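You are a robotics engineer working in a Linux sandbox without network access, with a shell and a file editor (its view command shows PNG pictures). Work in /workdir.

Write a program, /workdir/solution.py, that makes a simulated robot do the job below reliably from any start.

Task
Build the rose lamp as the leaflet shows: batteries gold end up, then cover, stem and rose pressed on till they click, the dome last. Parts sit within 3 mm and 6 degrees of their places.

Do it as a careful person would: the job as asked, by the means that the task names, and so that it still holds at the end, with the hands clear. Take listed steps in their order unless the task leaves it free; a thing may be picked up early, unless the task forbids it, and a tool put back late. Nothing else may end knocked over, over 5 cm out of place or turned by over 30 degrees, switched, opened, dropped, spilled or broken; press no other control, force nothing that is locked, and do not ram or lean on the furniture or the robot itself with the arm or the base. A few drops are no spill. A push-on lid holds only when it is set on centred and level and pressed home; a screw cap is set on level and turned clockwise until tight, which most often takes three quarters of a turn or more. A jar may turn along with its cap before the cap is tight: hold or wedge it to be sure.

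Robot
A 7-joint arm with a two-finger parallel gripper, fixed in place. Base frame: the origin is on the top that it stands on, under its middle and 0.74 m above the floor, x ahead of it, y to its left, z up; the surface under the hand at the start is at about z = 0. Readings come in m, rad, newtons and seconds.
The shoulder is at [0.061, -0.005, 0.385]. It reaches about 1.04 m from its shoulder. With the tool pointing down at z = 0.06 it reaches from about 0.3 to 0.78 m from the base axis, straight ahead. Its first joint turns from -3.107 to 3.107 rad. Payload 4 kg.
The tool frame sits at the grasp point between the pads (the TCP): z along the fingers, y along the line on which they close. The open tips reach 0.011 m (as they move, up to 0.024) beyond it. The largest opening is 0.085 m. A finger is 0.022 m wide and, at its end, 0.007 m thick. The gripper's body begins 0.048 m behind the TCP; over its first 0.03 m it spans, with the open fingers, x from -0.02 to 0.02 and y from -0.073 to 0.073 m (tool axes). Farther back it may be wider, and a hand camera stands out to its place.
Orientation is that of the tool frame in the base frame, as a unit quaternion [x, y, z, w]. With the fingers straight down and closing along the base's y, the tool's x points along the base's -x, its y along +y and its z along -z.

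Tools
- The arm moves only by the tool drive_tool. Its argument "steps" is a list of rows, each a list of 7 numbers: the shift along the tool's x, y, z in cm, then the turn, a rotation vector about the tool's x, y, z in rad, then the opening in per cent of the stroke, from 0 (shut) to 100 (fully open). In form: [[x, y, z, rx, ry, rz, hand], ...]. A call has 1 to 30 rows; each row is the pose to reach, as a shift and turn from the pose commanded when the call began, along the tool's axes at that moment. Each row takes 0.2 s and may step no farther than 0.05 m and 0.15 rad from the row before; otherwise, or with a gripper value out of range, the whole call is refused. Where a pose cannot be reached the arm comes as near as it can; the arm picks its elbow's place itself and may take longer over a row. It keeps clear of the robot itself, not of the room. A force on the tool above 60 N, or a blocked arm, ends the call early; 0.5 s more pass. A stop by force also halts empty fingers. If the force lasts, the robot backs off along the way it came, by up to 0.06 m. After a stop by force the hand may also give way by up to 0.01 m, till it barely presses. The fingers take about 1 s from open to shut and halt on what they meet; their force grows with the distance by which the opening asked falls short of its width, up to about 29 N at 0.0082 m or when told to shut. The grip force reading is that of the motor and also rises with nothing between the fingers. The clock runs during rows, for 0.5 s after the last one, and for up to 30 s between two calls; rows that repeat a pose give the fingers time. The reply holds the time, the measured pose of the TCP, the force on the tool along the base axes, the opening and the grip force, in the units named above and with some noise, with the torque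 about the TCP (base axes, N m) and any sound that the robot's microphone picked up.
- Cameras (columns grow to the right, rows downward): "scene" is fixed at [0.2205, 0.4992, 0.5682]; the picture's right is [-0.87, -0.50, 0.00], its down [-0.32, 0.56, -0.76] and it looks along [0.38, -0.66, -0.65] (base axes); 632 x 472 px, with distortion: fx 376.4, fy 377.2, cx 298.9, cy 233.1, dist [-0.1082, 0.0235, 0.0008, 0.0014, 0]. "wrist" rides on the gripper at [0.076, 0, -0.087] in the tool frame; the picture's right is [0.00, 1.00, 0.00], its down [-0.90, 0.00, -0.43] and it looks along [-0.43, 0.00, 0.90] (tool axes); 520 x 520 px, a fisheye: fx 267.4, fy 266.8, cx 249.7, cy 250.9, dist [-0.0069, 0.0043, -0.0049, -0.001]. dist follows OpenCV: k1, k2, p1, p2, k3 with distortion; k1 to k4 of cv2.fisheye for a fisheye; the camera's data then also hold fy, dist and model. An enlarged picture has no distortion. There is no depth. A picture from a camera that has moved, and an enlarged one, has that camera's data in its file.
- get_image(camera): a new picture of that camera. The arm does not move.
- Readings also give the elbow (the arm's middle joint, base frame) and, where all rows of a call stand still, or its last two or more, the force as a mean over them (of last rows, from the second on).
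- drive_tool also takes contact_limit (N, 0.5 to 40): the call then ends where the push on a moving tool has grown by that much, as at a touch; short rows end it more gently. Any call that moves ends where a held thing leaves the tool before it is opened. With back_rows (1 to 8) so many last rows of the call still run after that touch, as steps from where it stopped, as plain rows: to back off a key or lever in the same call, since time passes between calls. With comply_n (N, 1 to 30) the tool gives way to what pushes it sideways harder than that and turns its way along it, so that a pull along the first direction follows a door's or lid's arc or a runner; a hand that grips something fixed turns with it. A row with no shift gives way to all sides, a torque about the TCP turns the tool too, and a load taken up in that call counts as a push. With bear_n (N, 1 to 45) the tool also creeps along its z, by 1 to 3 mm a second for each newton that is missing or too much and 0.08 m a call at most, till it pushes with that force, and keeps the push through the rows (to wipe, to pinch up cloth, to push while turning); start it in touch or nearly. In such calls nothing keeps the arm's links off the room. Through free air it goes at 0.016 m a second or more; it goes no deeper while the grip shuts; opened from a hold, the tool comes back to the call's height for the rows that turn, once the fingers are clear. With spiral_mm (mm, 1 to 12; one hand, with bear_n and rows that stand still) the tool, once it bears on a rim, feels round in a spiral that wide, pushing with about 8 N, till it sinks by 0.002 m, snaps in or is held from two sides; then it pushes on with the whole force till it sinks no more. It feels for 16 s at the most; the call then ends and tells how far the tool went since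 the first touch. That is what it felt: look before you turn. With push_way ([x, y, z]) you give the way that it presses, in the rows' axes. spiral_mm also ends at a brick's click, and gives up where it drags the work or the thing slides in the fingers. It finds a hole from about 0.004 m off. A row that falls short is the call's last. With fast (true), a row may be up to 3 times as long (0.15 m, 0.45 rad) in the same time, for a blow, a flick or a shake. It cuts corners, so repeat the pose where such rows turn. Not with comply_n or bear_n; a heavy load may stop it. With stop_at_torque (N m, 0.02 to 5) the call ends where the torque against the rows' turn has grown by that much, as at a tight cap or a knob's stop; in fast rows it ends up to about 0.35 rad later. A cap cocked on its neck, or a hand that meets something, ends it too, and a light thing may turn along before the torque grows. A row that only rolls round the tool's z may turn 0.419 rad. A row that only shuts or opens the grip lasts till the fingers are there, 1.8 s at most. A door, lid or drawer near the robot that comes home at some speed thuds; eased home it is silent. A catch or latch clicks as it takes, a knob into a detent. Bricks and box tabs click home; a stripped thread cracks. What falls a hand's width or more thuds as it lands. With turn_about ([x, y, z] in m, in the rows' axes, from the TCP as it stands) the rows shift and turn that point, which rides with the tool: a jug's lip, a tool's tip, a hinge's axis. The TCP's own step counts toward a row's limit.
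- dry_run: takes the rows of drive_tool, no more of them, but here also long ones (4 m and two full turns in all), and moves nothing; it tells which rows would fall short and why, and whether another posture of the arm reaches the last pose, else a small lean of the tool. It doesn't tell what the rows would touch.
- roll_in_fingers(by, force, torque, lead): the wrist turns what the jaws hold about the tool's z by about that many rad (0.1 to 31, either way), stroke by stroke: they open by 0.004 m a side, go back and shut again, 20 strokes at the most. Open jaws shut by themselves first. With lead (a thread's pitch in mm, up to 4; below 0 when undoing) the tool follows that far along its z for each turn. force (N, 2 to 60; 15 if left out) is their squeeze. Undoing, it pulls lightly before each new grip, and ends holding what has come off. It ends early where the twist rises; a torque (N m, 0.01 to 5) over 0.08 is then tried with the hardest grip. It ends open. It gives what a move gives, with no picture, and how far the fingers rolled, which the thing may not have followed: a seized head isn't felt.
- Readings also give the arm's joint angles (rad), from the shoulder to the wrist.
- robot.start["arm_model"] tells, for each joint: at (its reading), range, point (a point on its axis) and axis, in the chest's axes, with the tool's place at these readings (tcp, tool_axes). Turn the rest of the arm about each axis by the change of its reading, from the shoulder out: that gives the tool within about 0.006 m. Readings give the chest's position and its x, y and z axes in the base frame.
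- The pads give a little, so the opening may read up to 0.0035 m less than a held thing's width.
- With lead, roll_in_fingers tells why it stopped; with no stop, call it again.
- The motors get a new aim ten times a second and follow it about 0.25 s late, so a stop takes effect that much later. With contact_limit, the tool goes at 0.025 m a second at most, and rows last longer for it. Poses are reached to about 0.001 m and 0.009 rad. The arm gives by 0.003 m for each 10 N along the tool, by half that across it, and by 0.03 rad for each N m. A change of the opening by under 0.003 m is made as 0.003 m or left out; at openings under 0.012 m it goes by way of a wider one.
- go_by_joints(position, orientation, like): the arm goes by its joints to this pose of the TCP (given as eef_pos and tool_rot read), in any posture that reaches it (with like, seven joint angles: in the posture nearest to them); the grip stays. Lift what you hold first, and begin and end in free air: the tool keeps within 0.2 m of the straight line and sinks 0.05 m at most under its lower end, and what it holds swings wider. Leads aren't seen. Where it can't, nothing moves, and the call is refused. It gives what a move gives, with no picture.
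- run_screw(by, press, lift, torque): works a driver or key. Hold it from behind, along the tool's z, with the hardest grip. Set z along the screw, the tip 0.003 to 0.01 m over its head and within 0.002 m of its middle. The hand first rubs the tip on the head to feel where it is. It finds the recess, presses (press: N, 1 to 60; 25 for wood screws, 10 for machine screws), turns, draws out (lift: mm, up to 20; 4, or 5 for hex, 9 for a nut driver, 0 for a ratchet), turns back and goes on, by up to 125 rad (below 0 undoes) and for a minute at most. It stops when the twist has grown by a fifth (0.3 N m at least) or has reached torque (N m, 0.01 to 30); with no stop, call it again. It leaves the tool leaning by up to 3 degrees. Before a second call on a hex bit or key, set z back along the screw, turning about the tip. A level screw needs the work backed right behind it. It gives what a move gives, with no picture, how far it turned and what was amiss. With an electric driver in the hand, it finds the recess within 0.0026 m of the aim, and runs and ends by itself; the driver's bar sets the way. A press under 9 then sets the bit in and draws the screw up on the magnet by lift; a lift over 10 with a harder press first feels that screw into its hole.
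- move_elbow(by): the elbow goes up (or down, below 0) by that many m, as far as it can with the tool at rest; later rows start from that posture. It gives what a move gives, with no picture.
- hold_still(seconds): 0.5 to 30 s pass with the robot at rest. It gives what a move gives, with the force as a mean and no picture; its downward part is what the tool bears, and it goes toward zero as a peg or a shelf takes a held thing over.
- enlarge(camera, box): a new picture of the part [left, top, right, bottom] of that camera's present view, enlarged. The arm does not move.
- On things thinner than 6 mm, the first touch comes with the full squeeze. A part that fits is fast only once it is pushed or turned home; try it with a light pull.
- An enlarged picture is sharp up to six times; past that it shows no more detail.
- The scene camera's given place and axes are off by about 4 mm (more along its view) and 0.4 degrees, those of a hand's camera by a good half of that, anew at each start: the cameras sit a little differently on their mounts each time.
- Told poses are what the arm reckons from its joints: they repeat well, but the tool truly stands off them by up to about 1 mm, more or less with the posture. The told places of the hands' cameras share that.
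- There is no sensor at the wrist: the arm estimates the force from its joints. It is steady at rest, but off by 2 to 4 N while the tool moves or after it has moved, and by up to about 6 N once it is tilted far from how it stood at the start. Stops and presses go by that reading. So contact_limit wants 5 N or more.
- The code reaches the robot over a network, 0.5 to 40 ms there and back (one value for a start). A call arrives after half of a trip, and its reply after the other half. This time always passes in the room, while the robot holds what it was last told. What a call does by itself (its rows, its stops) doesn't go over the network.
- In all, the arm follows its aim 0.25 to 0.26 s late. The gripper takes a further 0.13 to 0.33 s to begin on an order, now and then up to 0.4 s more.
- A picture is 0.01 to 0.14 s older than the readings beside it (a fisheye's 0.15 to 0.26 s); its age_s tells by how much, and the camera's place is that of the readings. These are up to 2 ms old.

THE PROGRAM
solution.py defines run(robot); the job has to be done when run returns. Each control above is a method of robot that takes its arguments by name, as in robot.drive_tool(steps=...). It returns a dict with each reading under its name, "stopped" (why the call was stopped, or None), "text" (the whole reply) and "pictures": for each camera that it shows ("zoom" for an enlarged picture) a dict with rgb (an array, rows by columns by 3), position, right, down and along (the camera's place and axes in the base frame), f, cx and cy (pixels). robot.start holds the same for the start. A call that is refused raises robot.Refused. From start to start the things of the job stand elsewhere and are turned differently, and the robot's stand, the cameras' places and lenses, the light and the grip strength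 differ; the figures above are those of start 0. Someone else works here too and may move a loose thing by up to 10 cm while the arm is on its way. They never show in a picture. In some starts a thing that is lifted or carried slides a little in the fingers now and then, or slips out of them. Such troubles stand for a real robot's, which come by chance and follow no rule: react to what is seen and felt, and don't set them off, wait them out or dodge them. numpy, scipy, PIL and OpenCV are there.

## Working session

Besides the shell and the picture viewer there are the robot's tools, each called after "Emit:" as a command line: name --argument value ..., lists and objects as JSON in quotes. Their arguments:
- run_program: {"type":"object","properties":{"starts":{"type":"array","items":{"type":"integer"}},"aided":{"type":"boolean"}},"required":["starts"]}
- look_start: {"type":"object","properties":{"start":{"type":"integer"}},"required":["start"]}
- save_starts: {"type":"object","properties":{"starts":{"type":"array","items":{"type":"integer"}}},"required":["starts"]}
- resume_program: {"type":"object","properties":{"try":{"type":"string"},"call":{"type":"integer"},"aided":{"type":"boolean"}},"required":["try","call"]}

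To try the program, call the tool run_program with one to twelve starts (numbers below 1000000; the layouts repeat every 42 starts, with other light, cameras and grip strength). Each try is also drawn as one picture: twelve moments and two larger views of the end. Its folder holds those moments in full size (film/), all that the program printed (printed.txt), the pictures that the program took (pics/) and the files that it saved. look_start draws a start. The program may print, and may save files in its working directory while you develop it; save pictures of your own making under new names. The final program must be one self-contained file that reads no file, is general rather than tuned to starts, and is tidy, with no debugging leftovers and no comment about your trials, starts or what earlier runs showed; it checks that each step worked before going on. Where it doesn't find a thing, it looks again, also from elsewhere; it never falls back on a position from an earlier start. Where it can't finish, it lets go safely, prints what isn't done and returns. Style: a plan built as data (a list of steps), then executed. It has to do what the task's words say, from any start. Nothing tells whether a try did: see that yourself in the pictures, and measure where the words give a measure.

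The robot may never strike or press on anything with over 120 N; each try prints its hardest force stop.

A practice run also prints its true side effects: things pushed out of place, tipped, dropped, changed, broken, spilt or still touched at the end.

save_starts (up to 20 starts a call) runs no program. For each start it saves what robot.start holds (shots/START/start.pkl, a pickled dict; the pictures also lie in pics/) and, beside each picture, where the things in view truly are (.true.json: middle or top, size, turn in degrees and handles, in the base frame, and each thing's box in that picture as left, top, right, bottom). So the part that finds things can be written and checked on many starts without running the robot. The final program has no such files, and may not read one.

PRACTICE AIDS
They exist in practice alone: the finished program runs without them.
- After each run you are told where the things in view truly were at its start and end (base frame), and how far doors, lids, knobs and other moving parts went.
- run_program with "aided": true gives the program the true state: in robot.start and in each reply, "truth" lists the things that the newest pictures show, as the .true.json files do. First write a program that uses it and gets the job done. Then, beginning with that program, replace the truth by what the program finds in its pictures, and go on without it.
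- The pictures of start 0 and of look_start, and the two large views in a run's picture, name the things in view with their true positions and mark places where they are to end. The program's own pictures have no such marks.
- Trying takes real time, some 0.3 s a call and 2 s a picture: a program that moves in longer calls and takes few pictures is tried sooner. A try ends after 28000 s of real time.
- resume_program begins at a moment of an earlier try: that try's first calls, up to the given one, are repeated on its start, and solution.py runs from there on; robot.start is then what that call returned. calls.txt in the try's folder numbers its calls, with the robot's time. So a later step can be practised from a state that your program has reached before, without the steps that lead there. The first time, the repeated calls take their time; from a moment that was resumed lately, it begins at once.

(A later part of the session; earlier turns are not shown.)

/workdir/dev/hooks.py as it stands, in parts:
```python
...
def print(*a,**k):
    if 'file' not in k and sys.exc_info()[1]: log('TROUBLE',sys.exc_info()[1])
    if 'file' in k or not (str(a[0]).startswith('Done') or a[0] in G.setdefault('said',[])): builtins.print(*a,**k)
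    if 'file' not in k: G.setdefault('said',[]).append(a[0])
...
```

```bash
cd /workdir && cmp solution.py tmp/final_048.py && cat dev/bat.py && cat dev/pics.py && ls runs/049_start334 && ls runs/049_start334/pics | head -8
```

```text
# for each run: the last close picture of the base in which the wells are not yet covered
from rp import *
ims=[]
for d in sorted(glob.glob(f'/workdir/runs/{sys.argv[1]}*')):
    r=Run(os.path.basename(d)); base=np.array(eval(sys.argv[2])[r.s]+(0.056,)); best=None
    for k in range(8,len(r.f)):
        if 'zoom' not in r.f[k]: continue
        j=json.load(open(r.f[k][:-4]+'.json'))
        if np.linalg.norm(np.array(j['position'])-base)>0.22: continue
        v=r.view(k); c=v.pixels(base)
        if not v.shows(c,60): continue
        ringp=v.pixels(base+ring(0.0175,0)); g=sample(v.colour('green'),ringp[None]).mean(); gold=sample(v.colour('gold'),ringp[None]).mean()
        if g<0.3 and gold>0.1 and not Solids(v.hand).hide(v.pose.p,base+ring(0.0175,0)).any(): best=(k,v,c)
        if best and g>0.8 and k>best[0]+6 and not Solids(v.hand).hide(v.pose.p,base[None]).any() and k>45: break
    k,v,c=best; h=int(0.04*v.f[0]/np.linalg.norm(base-v.pose.p)); im=cv2.resize(crop(v.rgb,c+[0,h//4],h),(260,260)); cv2.putText(im,'%d p%d'%(r.s,k),(4,16),0,0.5,(255,255,0),1); ims.append(im)
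tile(ims,6,240)
# usage: pics.py run cols size p1 p2 a-b ...  (p = picture counter of log.txt)
import cv2,glob,numpy as np,sys
d=sorted(glob.glob(f'/workdir/runs/{sys.argv[1]}'))[-1]; cols,size=int(sys.argv[2]),int(sys.argv[3])
f=sorted(glob.glob(f'{d}/pics/*.png'),key=lambda x:int(x.split('/')[-1].split('_')[0]))[1:]
ks=[k for a in sys.argv[4:] for k in range(int(a.split('-')[0]),int(a.split('-')[-1])+1)]
ims=[]
for k in ks:
    i=cv2.imread(f[k]); s=size/max(i.shape[:2]); i=cv2.resize(i,None,fx=s,fy=s,interpolation=cv2.INTER_AREA)
    o=np.zeros((size,size,3),np.uint8); o[:i.shape[0],:i.shape[1]]=i[:size,:size]
    cv2.putText(o,'p%d '%k+f[k].split('/')[-1][:-4],(4,16),0,0.5,(0,255,255),1); ims.append(o)
while len(ims)%cols: ims.append(ims[0]*0)
cv2.imwrite('/workdir/tmp/a.png',np.vstack([np.hstack(ims[i:i+cols]) for i in range(0,len(ims),cols)]))
calls.txt
film
film.png
pics
printed.txt
solution.py
000_scene.json
000_scene.png
000_wrist.json
000_wrist.png
006_wrist.json
006_wrist.png
009_wrist.json
009_wrist.png
```

```bash
cd /workdir/dev && python3 bat.py 049 "{330:(0.445,0.025),331:(0.39,0.217),332:(0.491,0.112),333:(0.424,0.053),334:(0.268,0.11),335:(0.468,0.076),336:(0.442,-0.002),337:(0.342,0.184),338:(0.489,0.075),339:(0.464,0.155),340:(0.348,-0.142),341:(0.343,-0.125)}"
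```

```text
(no output)
```

View /workdir/tmp/a.png

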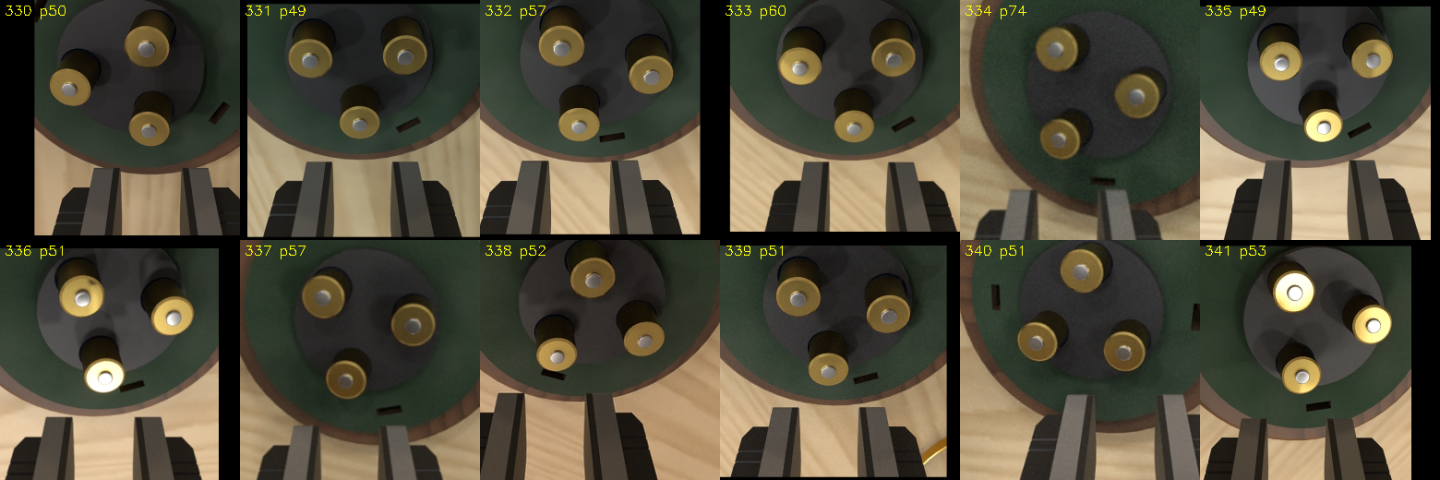

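View /workdir/runs/049_start334/film.png

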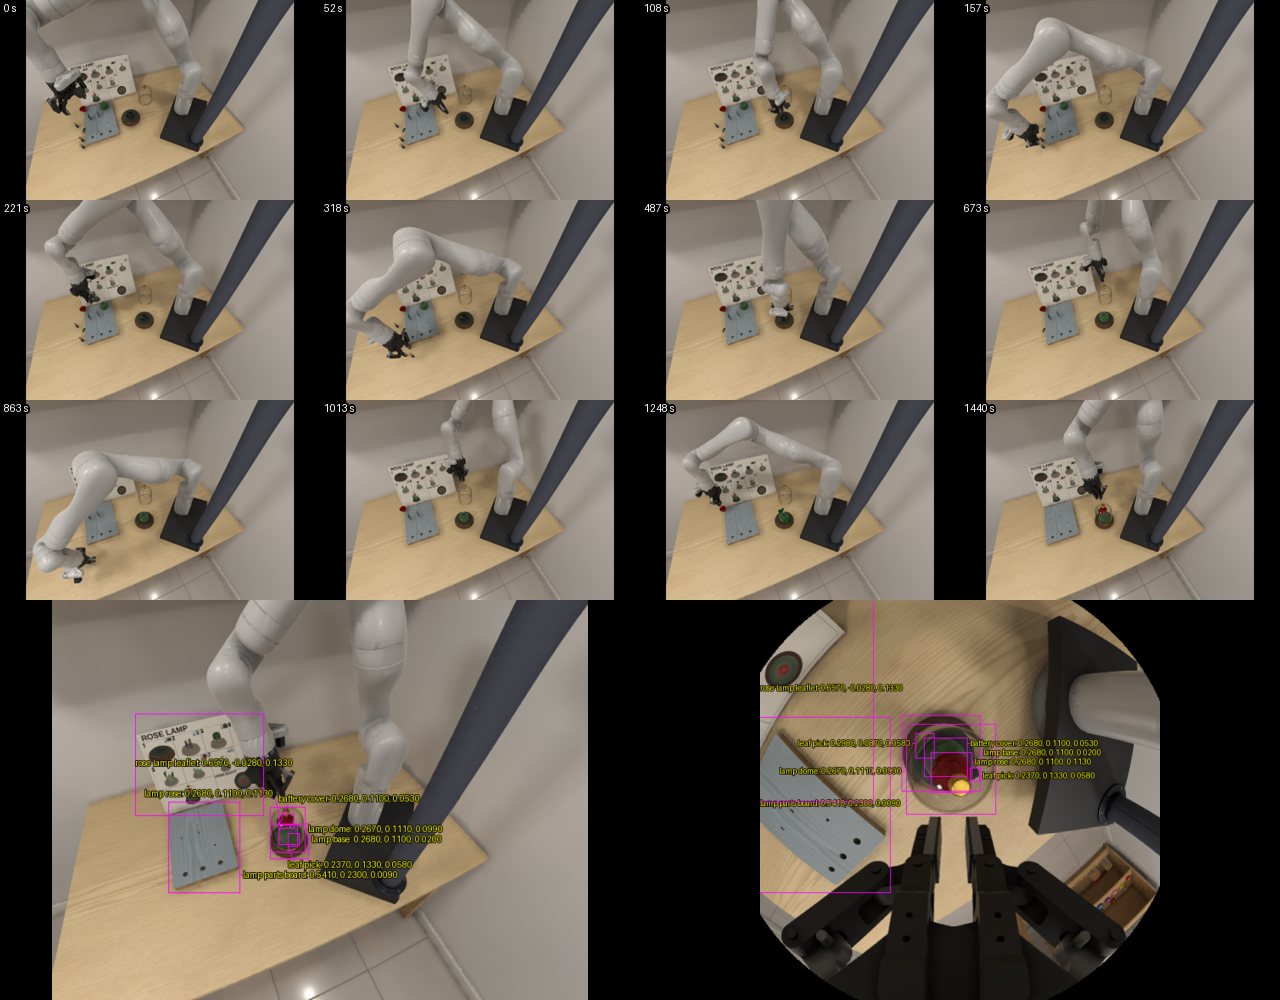

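```bash
cd /workdir && head -5 runs/049_start334/calls.txt | cut -c1-200; for s in 330 331 332 333 334 335 336 337 338 339 340 341; do echo $s $(grep -c snap runs/049_start$s/calls.txt) $(grep -c thud runs/049_start$s/calls.txt); done
```

```text
1 4.0 s drive_tool
2 5.4 s go_by_joints
3 6.3 s drive_tool
4 7.1 s drive_tool
5 7.1 s get_image
330 0 0
331 0 0
332 0 0
333 0 0
334 0 0
335 0 0
336 0 0
337 0 0
338 0 0
339 0 0
340 0 0
341 0 0
```

```bash
cd /workdir && ls runs/049_start337/pics/*.png | wc -l; ls runs/049_start331/pics/*.png | wc -l; cd dev; python3 pics.py 049_start337 10 160 135-194 2>&1 | tail -1; grep -n "" ../runs/049_start337/calls.txt | tail -3
```

```text
201
146
882:882 1448.2 s drive_tool
883:883 1448.2 s enlarge
884:884 1452.9 s drive_tool
```

View /workdir/tmp/a.png

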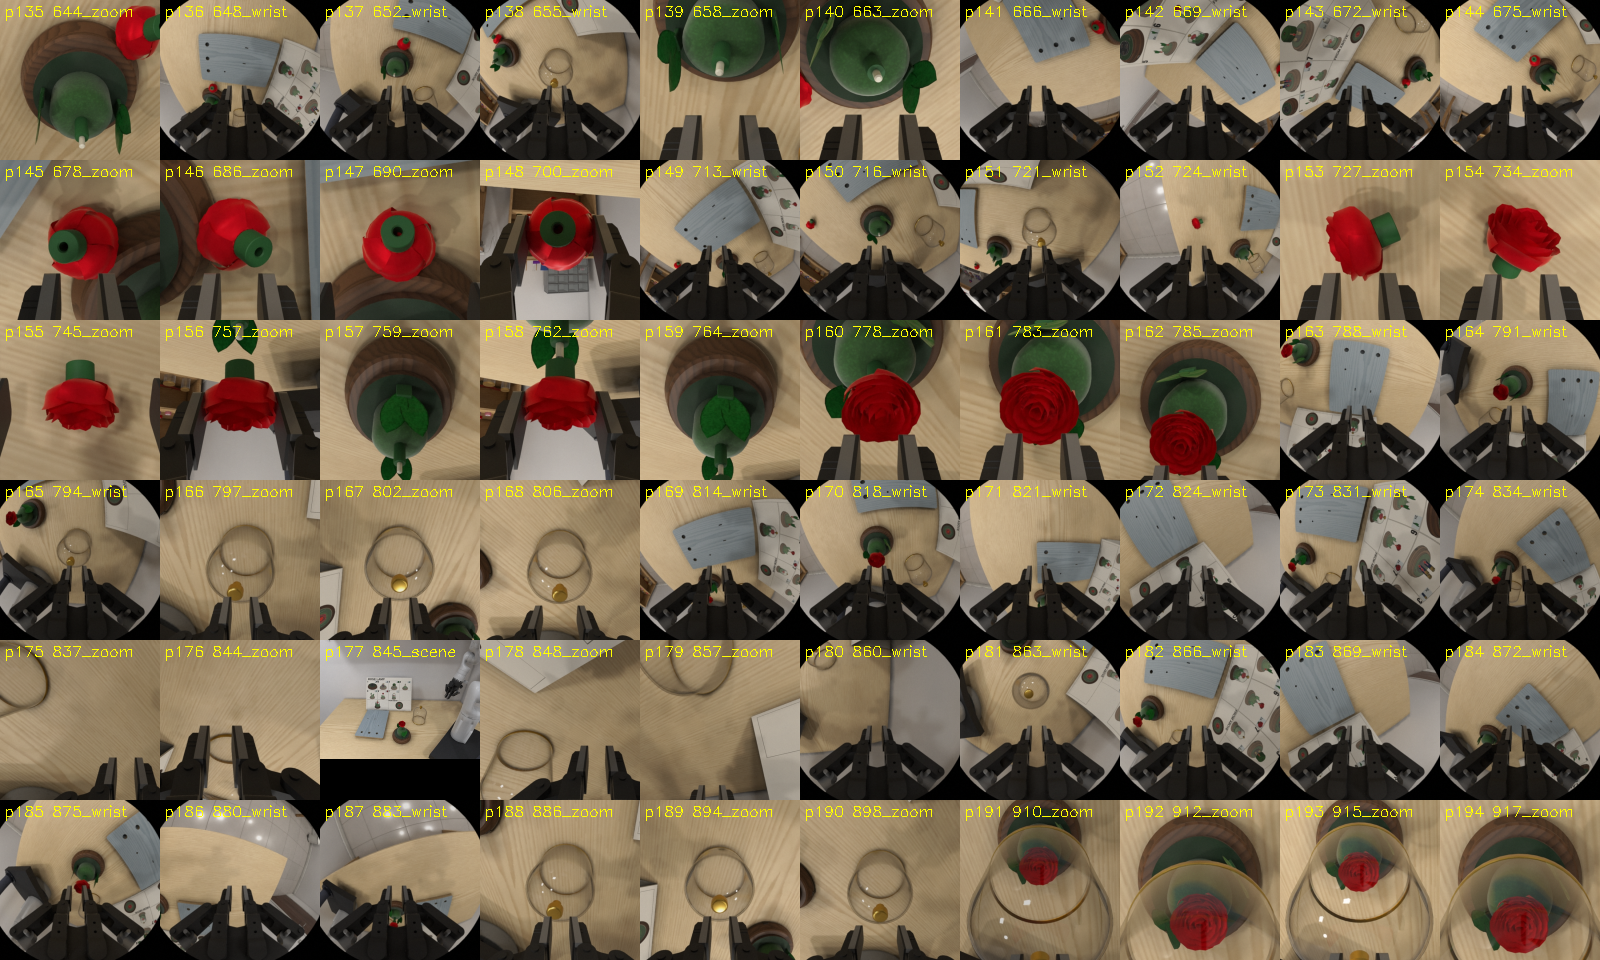

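```bash
cd /workdir/dev; python3 pics.py 049_start337 6 260 118-135; ls ../runs/049_start337/pics/*.png | sed -n 119,137p | xargs -n1 basename | tr '\n' ' '; sed -n 555,600p ../runs/049_start337/calls.txt | tr '\n' ';'
```

```text
563_zoom.png 566_wrist.png 569_wrist.png 573_wrist.png 579_zoom.png 582_zoom.png 587_zoom.png 599_zoom.png 601_zoom.png 604_zoom.png 606_zoom.png 621_zoom.png 626_zoom.png 628_zoom.png 631_zoom.png 636_zoom.png 639_zoom.png 642_zoom.png 644_zoom.png 555 872.7 s enlarge;556 873.8 s drive_tool;557 874.7 s drive_tool;558 875.6 s drive_tool;559 878.4 s drive_tool;560 895.5 s drive_tool;561 898.0 s drive_tool;562 900.5 s drive_tool;563 903.0 s drive_tool;564 905.5 s drive_tool;565 907.0 s drive_tool;566 907.9 s drive_tool;567 910.3 s drive_tool;568 911.0 s drive_tool;569 911.0 s enlarge;570 915.8 s drive_tool;571 917.4 s go_by_joints;572 918.3 s drive_tool;573 919.0 s drive_tool;574 919.0 s enlarge;575 919.8 s drive_tool;576 919.8 s enlarge;577 922.2 s drive_tool;578 922.9 s drive_tool;579 922.9 s enlarge;580 927.5 s drive_tool;581 929.3 s go_by_joints;582 931.1 s drive_tool;583 931.8 s drive_tool;584 931.8 s enlarge;585 935.6 s drive_tool;586 936.4 s drive_tool;587 936.4 s enlarge;588 942.9 s drive_tool;589 943.6 s drive_tool;590 943.6 s enlarge;591 944.4 s drive_tool;592 944.4 s enlarge;593 946.8 s hold_still;594 950.2 s drive_tool;595 950.9 s drive_tool;596 950.9 s get_image;597 954.0 s drive_tool;598 954.7 s drive_tool;599 954.7 s get_image;600 957.7 s drive_tool;
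```

View /workdir/tmp/a.png

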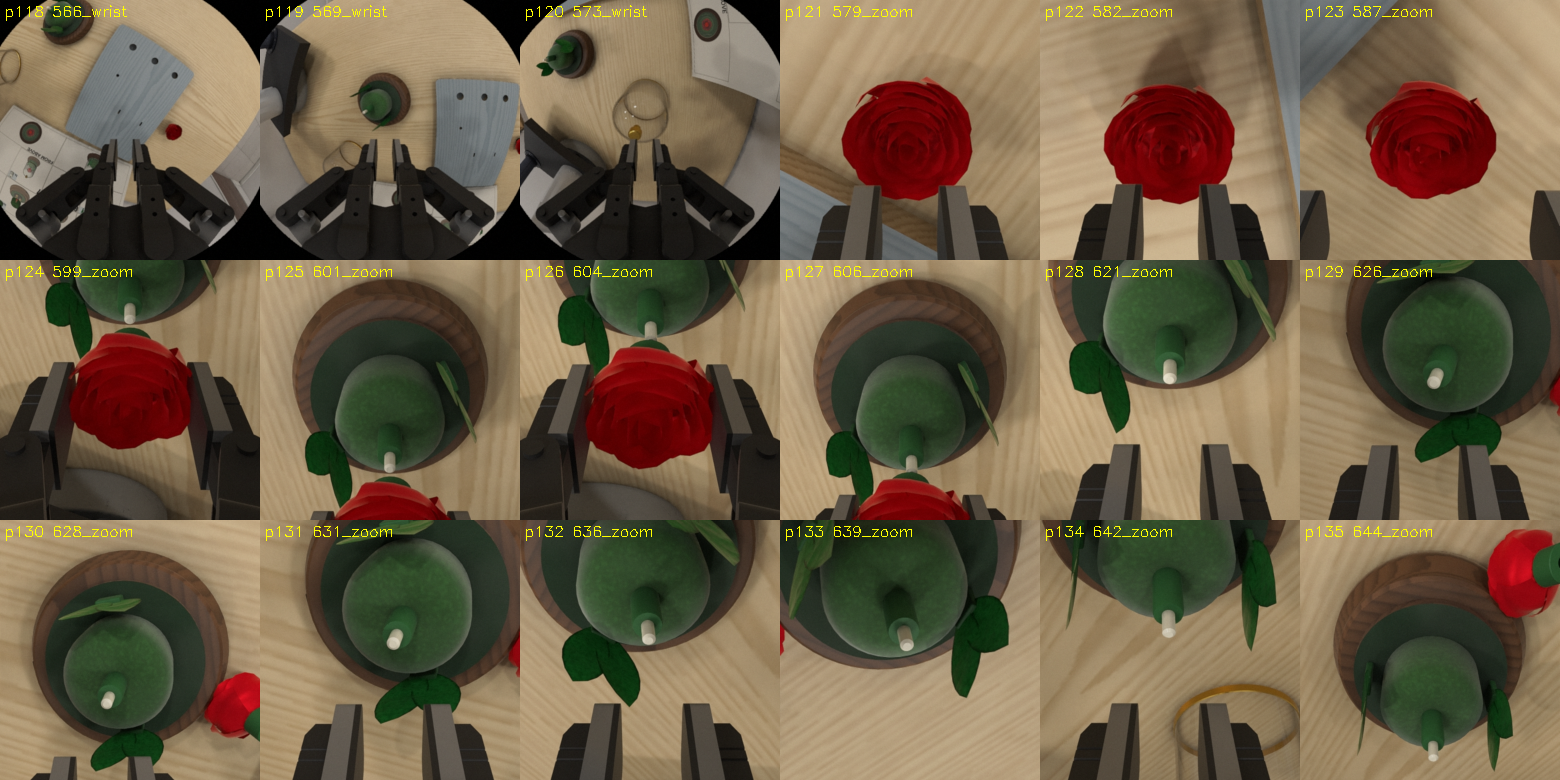

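```bash
cd /workdir && ./build.sh dev/hooks.py && cat src/b_arm.py | sed -n 1,233p
```

```text
# ---------------------------------------------------------------- the arm

STROKE = 0.085
PAD = 0.011  # half the width of a finger
CAMERA = Pose([0.076, 0, -0.087], rot_y(-np.arcsin(0.43)) @ rot_z(np.pi / 2))


def tip_reach(opening):
    """How far the fingertips reach beyond the TCP; they swing forward as they shut."""
    return np.sqrt(0.0575 ** 2 - (opening / 2 - 0.0057) ** 2) - 0.0333


def hand_blocks(opening):
    """What the camera sees of the fingers and the palm, as blocks in the tool's axes."""
    y, z = opening / 2, tip_reach(opening)
    links = ((PAD, 0.007, 0.0, 0.038), (0.009, 0.014, 0.006, 0.04), (0.015, 0.031, 0.036, 0.06))
    blocks = [((-x, side * y, z - far), (x, side * (y + thick), z - near))
              for side in (-1, 1) for x, thick, near, far in links]
    return blocks + [((-0.02, -0.073, -0.095), (0.02, 0.073, -0.048))]


@lru_cache(maxsize=None)
def hand_points(opening):
    """Points on the hand, its camera and the wrist, and the room that each of them needs (drawn in mm)."""
    y, z = 500 * opening, 1000 * tip_reach(opening)
    wide = 63 + 0.25 * y
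    finger = [(skin((-11, 11, y, y + 7, z), (-11, 11, y, y + 7, z - 38), 5), 0),
              (skin((-7.5, 7.5, y + 7, y + 13, z - 6.5), (-13.5, 13.5, y + 7, y + 32, z - 45), 6), 0),
              (skin((-14, 14, y, y + 32, z - 45), (-20, 20, 0, wide, -70), 9), 1),
              (skin((-20, 20, 0, wide, -70), (-20, 20, 0, wide - 8, -88), 10), 1)]
    parts = finger + [(points * [1, -1, 1], room) for points, room in finger] + [
        (skin((-12, 12, -20, 20, -48), (-38, 38, -40, 40, -100), 9, True), 1),
        (skin((-38, 38, -38, 38, -100), (-38, 38, -38, 38, -200), 14, True), 3),
        (skin((-42, 42, -42, 42, -200), (-50, 50, -50, 50, -360), 22, True), 8),
        (skin((-55, -30, -18, 18, -84), (-55, -30, -18, 18, -121), 10), 1),
        (skin((72, 90, -15, 15, -83), (58, 98, -15, 15, -100), 9), 2),
        (skin((50, 98, -15, 15, -105), (33, 85, -15, 15, -125), 12), 2),
        (skin((33, 79, -46, 46, -132), (33, 79, -46, 46, -173), 14), 3)]
    return (np.vstack([points for points, _ in parts]) / 1000,
            np.concatenate([np.full(len(points), room / 1000) for points, room in parts]))


class Chain:
    """Closed-form kinematics of the arm with its elbow straight up."""

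    def __init__(self, start):
        model = start["arm_model"]
        points = np.array(model["point"])
        self.shoulder = np.array(start["chest position"]) + [points[0][0], points[0][1], 0.0]
        self.upper = np.linalg.norm(points[3] - points[1])
        self.fore = np.linalg.norm(points[5] - points[3])
        self.hand = np.linalg.norm(np.array(model["tcp"]) - points[5])
        self.low, self.high = np.array(model["range"]).T

    def pose(self, q):
        R = rot_z(q[0]) @ rot_y(q[1])
        p = self.shoulder + self.upper * R[:, 2]
        R = R @ rot_z(-q[2]) @ rot_y(q[3])
        p = p + self.fore * R[:, 2]
        R = R @ rot_z(-q[4]) @ rot_y(q[5]) @ rot_z(np.pi - q[6])
        return Pose(p + self.hand * R[:, 2], R)

    def joints(self, pose):
        """Joint angles for a tool pose, or None beyond the reach."""
        w = pose.p - self.hand * pose.axis - self.shoulder
        far = np.linalg.norm(w)
        bend = (far ** 2 - self.upper ** 2 - self.fore ** 2) / (2 * self.upper * self.fore)
        if abs(bend) >= 1:
            return None
        q1, q4 = np.arctan2(w[1], w[0]), np.arccos(bend)
        q2 = np.arccos(w[2] / far) - np.arctan2(self.fore * np.sin(q4), self.upper + self.fore * bend)
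        M = (rot_z(q1) @ rot_y(q2 + q4)).T @ pose.R
        return np.array([q1, q2, 0.0, q4, -np.arctan2(M[1, 2], M[0, 2]), np.arccos(np.clip(M[2, 2], -1, 1)),
                         wrap(np.pi - np.arctan2(M[2, 1], -M[2, 0]))])

    def stretch(self, pose):
        """The share of the arm's length that a pose takes."""
        return np.linalg.norm(pose.p - self.hand * pose.axis - self.shoulder) / (self.upper + self.fore)

    def ease(self, pose):
        """How far (rad) a pose is from the ends of the joints and from singular postures."""
        q = self.joints(pose)
        if q is None:
            return -1.0
        wrist = pose.p - self.hand * pose.axis - self.shoulder
        return min(np.min(q - self.low), np.min(self.high - q), q[3] - 0.25, q[5] - 0.15, 2.2 - abs(q[4]),
                   1.9 - abs(q[0]), 5 * (np.hypot(*wrist[:2]) - 0.2))

    def elbow(self, q):
        return self.shoulder + self.upper * (rot_z(q[0]) @ rot_y(q[1]))[:, 2]

    def forearm(self, pose):
        """Points from the elbow to the wrist."""
        return np.linspace(self.elbow(self.joints(pose)), pose.p - self.hand * pose.axis, 9)

    def stray(self, q):
        """How far the elbow is from its highest place."""
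        upright = self.joints(self.pose(q))
        return 0.0 if upright is None else np.linalg.norm(self.elbow(q) - self.elbow(upright))

    def nearest(self, q, pose):
        """The joint angles in which the arm, moving them as little as it can, gets from q to a pose nearby."""
        def towards(other):
            return np.concatenate([other.p - now.p, turn_of(other.R @ now.R.T)])

        now = self.pose(q)
        slope = np.column_stack([towards(self.pose(q + 1e-5 * e)) / 1e-5 for e in np.eye(7)])
        return q + np.linalg.pinv(slope, 0.01) @ towards(pose)

    def inward(self, point):
        """The heading from a point to the arm's base."""
        return float(np.arctan2(self.shoulder[1] - point[1], self.shoulder[0] - point[0]))

    def arc(self, a, b, qa=None):
        """Poses from a to b along which the joints turn evenly and the height changes evenly."""
        qa, qb = self.joints(a) if qa is None else qa, self.joints(b)
        if qa is None or qb is None:
            return None
        n = 1 + int(np.abs(qb - qa).max() / 0.25)
        while True:
            shares = np.linspace(0, 1, n + 1)
            path = [self.pose(qa + s * (qb - qa)) for s in shares]
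            path = [pose.raised(a.p[2] + s * (b.p[2] - a.p[2]) - pose.p[2]) for s, pose in zip(shares, path)]
            longest = max(max(np.linalg.norm(u.p - v.p) / 0.035, np.linalg.norm(turn_of(u.R.T @ v.R)) / 0.13)
                          for u, v in zip(path, path[1:]))
            if longest <= 1:
                return path[1:]
            n = int(n * longest) + 1


class Arm:
    """Moves the tool through poses and keeps the newest readings."""

    def __init__(self, robot):
        self.robot = robot
        self.chain = Chain(robot.start)
        self.now = robot.start
        self.asked = STROKE
        self.clicked = False
        self.knocks = 0

    @property
    def pose(self):
        return Pose(self.now["eef_pos"], Rotation.from_quat(self.now["tool_rot"]).as_matrix())

    @property
    def q(self):
        return np.array(self.now["joint angles"])

    @property
    def opening(self):
        return self.now["opening"]

    def take(self, reply):
        """Keeps the readings of a move. Tells why it was stopped, if it was."""
        self.now = reply
        self.clicked |= any(sound in str(reply.get("heard")) for sound in ("snap", "click"))
        if "left the tool" in (reply["stopped"] or ""):
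            raise Trouble("the part slipped out of the fingers")
        return reply["stopped"]

    def drive(self, poses, **options):
        """One call through the poses."""
        back = self.pose.inv()
        hand = float(np.clip(100 * self.asked / STROKE, 0, 100))
        steps = [[*map(float, 100 * step.p), *map(float, turn_of(step.R)), hand] for step in (back @ p for p in poses)]
        return self.take(self.robot.drive_tool(steps=steps, **options))

    def follow(self, path):
        """Drives through the poses, in as few calls as the rows' limits allow.
        Where the arm meets something, it goes back a little."""
        while path:
            here = self.pose
            path = line(here, path[0], 0.048, 0.145) + path[1:]
            n = 1
            while n < min(30, len(path)) and np.linalg.norm(turn_of(here.R.T @ path[n].R)) < 2.9:
                n += 1
            if self.drive(path[:n]):
                why, way = self.now["stopped"], [here] + path[:n]
                reached = np.argmin([np.linalg.norm(pose.at(CAMERA.p) - self.pose.at(CAMERA.p)) for pose in way])
                self.knocks += 1
                self.drive(line(self.pose, way[max(reached - 2, 0)]))
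                raise Blocked("the arm was " + why)
            path = path[n:]

    def sweep(self, path, leeway):
        """Follows a path that turns the tool in free air only. The elbow strays as the tool turns, and is
        brought back up before it has strayed farther than the leeway."""
        q, done = self.q, 0
        for k, (pose, after) in enumerate(zip(path, path[1:]), 1):
            q = self.chain.nearest(self.chain.nearest(q, pose), after)
            if self.chain.stray(q) > leeway and not np.allclose(pose.R, after.R, atol=1e-3):
                self.follow(path[done:k])
                self.raise_elbow()
                q, done = self.q, k
        self.follow(path[done:])

    def go(self, pose, stride=0.03):
        self.follow(line(self.pose, pose, stride) + [pose])

    def settle(self, pose):
        """Goes to a pose nearby as exactly as the arm can."""
        self.go(pose, 0.01)
        for _ in range(3):
            if np.linalg.norm(self.pose.p - pose.p) > 0.0003:
                self.follow([pose] * 2)

    def bear(self, force, path=None, **options):
        """Pushes straight down with this force, for a while or along a path."""
        way = [float(x) for x in -self.pose.R[2]]
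        return self.drive(path or [self.pose] * 10, bear_n=force, push_way=way, **options)

    def feel(self, pose, limit, stride):
        """Creeps toward a pose till the push on the tool has grown by the limit. Tells whether it did."""
        path = line(self.pose, pose, stride) + [pose]
        return any(self.drive(path[k:k + 30], contact_limit=limit) for k in range(0, len(path), 30))

    def raise_elbow(self):
        """Brings the elbow back up. The tool swings by a few millimetres meanwhile."""
        if self.chain.stray(self.q) > 0.08:
            self.take(self.robot.move_elbow(by=0.3))
        upright = self.chain.joints(self.pose)
        if self.chain.stray(self.q) > 0.012 and abs(upright[6] - self.q[6]) < np.pi:
            with suppress(self.robot.Refused):
                self.take(self.robot.go_by_joints(position=self.now["eef_pos"], orientation=self.now["tool_rot"],
                                                  like=[float(x) for x in upright]))

    def grip(self, opening):
        self.asked = min(opening, STROKE)
        self.drive([self.pose] * 2)
        return self.opening
```

Emit:
run_program --starts '[337,334]' --aided true

```text
start 337: the program ran to its end; ended at 1025 s after 646 calls; force stops 0; side effects: none; picture: runs/050_start337/film.png
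truly, at the start (base frame, m): lamp base middle [0.342, 0.183, 0.02], turned -21.0 degrees; battery middle [0.509, 0.471, 0.025], turned 132.0 degrees; battery middle [0.503, 0.342, 0.029], turned -137.0 degrees; battery middle [0.463, 0.304, 0.029], turned -137.0 degrees; leaf pick middle [0.639, 0.276, 0.042], turned -137.0 degrees; leaf pick middle [0.595, 0.235, 0.042], turned -137.0 degrees; lamp dome middle [0.36, -0.036, 0.072], turned 57.0 degrees; battery cover middle [0.609, 0.153, 0.037], turned -137.0 degrees; light stem middle [0.514, 0.256, 0.029], turned -137.0 degrees; lamp rose middle [0.679, 0.352, 0.02], turned -141.0 degrees; rose lamp leaflet middle [0.693, 0.007, 0.133], turned -135.0 degrees; lamp parts board middle [0.574, 0.257, 0.009], turned -137.0 degrees
truly, at the end (base frame, m): lamp base middle [0.342, 0.184, 0.02], turned -21.0 degrees; leaf pick middle [0.378, 0.17, 0.058], turned 158.0 degrees; leaf pick middle [0.306, 0.198, 0.058], turned -21.0 degrees; lamp dome middle [0.343, 0.184, 0.099], turned 93.0 degrees; battery cover middle [0.342, 0.184, 0.053], turned -142.0 degrees; light stem middle [0.342, 0.184, 0.082], turned -134.0 degrees; lamp rose middle [0.343, 0.184, 0.113], turned -24.0 degrees; lamp parts board middle [0.575, 0.257, 0.009], turned -137.0 degrees; rose lamp leaflet middle [0.693, 0.007, 0.133], turned -135.0 degrees

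start 334: the program ran to its end; ended at 1209 s after 710 calls; force stops 0; side effects: none; picture: runs/050_start334/film.png
truly, at the start (base frame, m): lamp base middle [0.361, 0.128, 0.02], turned -39.0 degrees; battery middle [0.523, 0.424, 0.025], turned 151.0 degrees; battery middle [0.556, 0.392, 0.025], turned -40.0 degrees; battery middle [0.659, 0.332, 0.025], turned -166.0 degrees; leaf pick middle [0.605, 0.251, 0.042], turned -135.0 degrees; leaf pick middle [0.562, 0.209, 0.042], turned -135.0 degrees; lamp dome middle [0.341, -0.066, 0.072], turned 36.0 degrees; battery cover middle [0.58, 0.127, 0.037], turned -135.0 degrees; light stem middle [0.602, 0.33, 0.006], turned -75.0 degrees; lamp rose middle [0.694, 0.216, 0.038], turned -177.0 degrees; lamp parts board middle [0.541, 0.23, 0.009], turned -135.0 degrees
truly, at the end (base frame, m): lamp base middle [0.362, 0.128, 0.02], turned -39.0 degrees; leaf pick middle [0.391, 0.104, 0.058], turned -40.0 degrees; leaf pick middle [0.332, 0.152, 0.058], turned -38.0 degrees; lamp dome middle [0.361, 0.129, 0.099], turned 64.0 degrees; battery cover middle [0.362, 0.128, 0.053], turned -102.0 degrees; lamp rose middle [0.361, 0.128, 0.113], turned -54.0 degrees; lamp parts board middle [0.541, 0.23, 0.009], turned -135.0 degrees; rose lamp leaflet middle [0.657, -0.028, 0.133], turned -135.0 degrees
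```

```bash
cd /workdir && sed -n 530,568p runs/049_start337/calls.txt | tr '\n' ';'; cat > solution.py <<'E'
import numpy as np
from scipy.spatial.transform import Rotation
def run(robot):
    s=robot.start
    print({k:s[k] for k in ('eef_pos','tool_rot','opening','contact_force') if k in s}, s.get('stopped'), s.get('heard'))
    r=robot.get_image(camera='wrist')
    for t in r['truth']:
        if t['name'] in('lamp rose','light stem','lamp base'): print(t)
    r=robot.enlarge(camera='scene',box=[280,200,400,320])
E
```

```text
530 832.5 s drive_tool;531 833.2 s drive_tool;532 833.2 s enlarge;533 842.0 s drive_tool;534 844.9 s drive_tool;535 846.6 s drive_tool;536 847.3 s drive_tool;537 847.3 s enlarge;538 848.5 s drive_tool;539 849.4 s drive_tool;540 850.3 s drive_tool;541 851.2 s drive_tool;542 855.0 s drive_tool;543 857.2 s drive_tool;544 859.3 s drive_tool;545 864.3 s drive_tool;546 865.2 s drive_tool;547 865.9 s drive_tool;548 865.9 s enlarge;549 867.7 s drive_tool;550 867.7 s enlarge;551 870.2 s drive_tool;552 870.9 s drive_tool;553 870.9 s enlarge;554 872.7 s drive_tool;555 872.7 s enlarge;556 873.8 s drive_tool;557 874.7 s drive_tool;558 875.6 s drive_tool;559 878.4 s drive_tool;560 895.5 s drive_tool;561 898.0 s drive_tool;562 900.5 s drive_tool;563 903.0 s drive_tool;564 905.5 s drive_tool;565 907.0 s drive_tool;566 907.9 s drive_tool;567 910.3 s drive_tool;568 911.0 s drive_tool;
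```

Emit:
resume_program --try "049_start337" --call 559 --aided true

```text
start 337: the program ran to its end; ended at 878 s after 2 calls; force stops 0; side effects: rl rose is still touched; picture: runs/051_start337/film.png
truly, at the start (base frame, m): lamp base middle [0.342, 0.183, 0.02], turned -21.0 degrees; battery middle [0.509, 0.471, 0.025], turned 132.0 degrees; battery middle [0.503, 0.342, 0.029], turned -137.0 degrees; battery middle [0.463, 0.304, 0.029], turned -137.0 degrees; leaf pick middle [0.639, 0.276, 0.042], turned -137.0 degrees; leaf pick middle [0.595, 0.235, 0.042], turned -137.0 degrees; lamp dome middle [0.36, -0.036, 0.072], turned 57.0 degrees; battery cover middle [0.609, 0.153, 0.037], turned -137.0 degrees; light stem middle [0.514, 0.256, 0.029], turned -137.0 degrees; lamp rose middle [0.679, 0.352, 0.02], turned -141.0 degrees; rose lamp leaflet middle [0.693, 0.007, 0.133], turned -135.0 degrees; lamp parts board middle [0.574, 0.257, 0.009], turned -137.0 degrees
truly, at the end (base frame, m): lamp base middle [0.342, 0.184, 0.02], turned -21.0 degrees; leaf pick middle [0.378, 0.17, 0.058], turned 159.0 degrees; leaf pick middle [0.306, 0.198, 0.058], turned -21.0 degrees; lamp dome middle [0.36, -0.036, 0.072], turned 57.0 degrees; battery cover middle [0.342, 0.184, 0.053], turned -131.0 degrees; light stem middle [0.342, 0.184, 0.082], turned -121.0 degrees; lamp rose middle [0.346, 0.186, 0.124], turned 82.0 degrees; lamp parts board middle [0.575, 0.257, 0.009], turned -137.0 degrees; rose lamp leaflet middle [0.693, 0.007, 0.133], turned -135.0 degrees
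{'eef_pos': [0.3467, 0.187, 0.1397], 'tool_rot': [0.944, 0.32, -0.073, 0.025], 'opening': 0.0415, 'contact_force': [-1.5, -0.2, -0.7]} stopped in row 11: the force on the tool changed by as much as was asked; the commanded pose now lies on the row's line, as far along as the tool got None
{'name': 'lamp base', 'centre': [0.342, 0.184, 0.02], 'size': [0.126, 0.126, 0.04], 'yaw': -21.0, 'tilt': 0, 'foot_top_z': [0.0, 0.04]}
{'name': 'light stem', 'centre': [0.342, 0.184, 0.082], 'size': [0.012, 0.012, 0.044], 'yaw': -121.0, 'tilt': 0, 'foot_top_z': [0.06, 0.104]}
{'name': 'lamp rose', 'centre': [0.346, 0.186, 0.124], 'size': [0.043, 0.043, 0.04], 'yaw': 82.0, 'tilt': 1, 'foot_top_z': [0.104, 0.145]}
```

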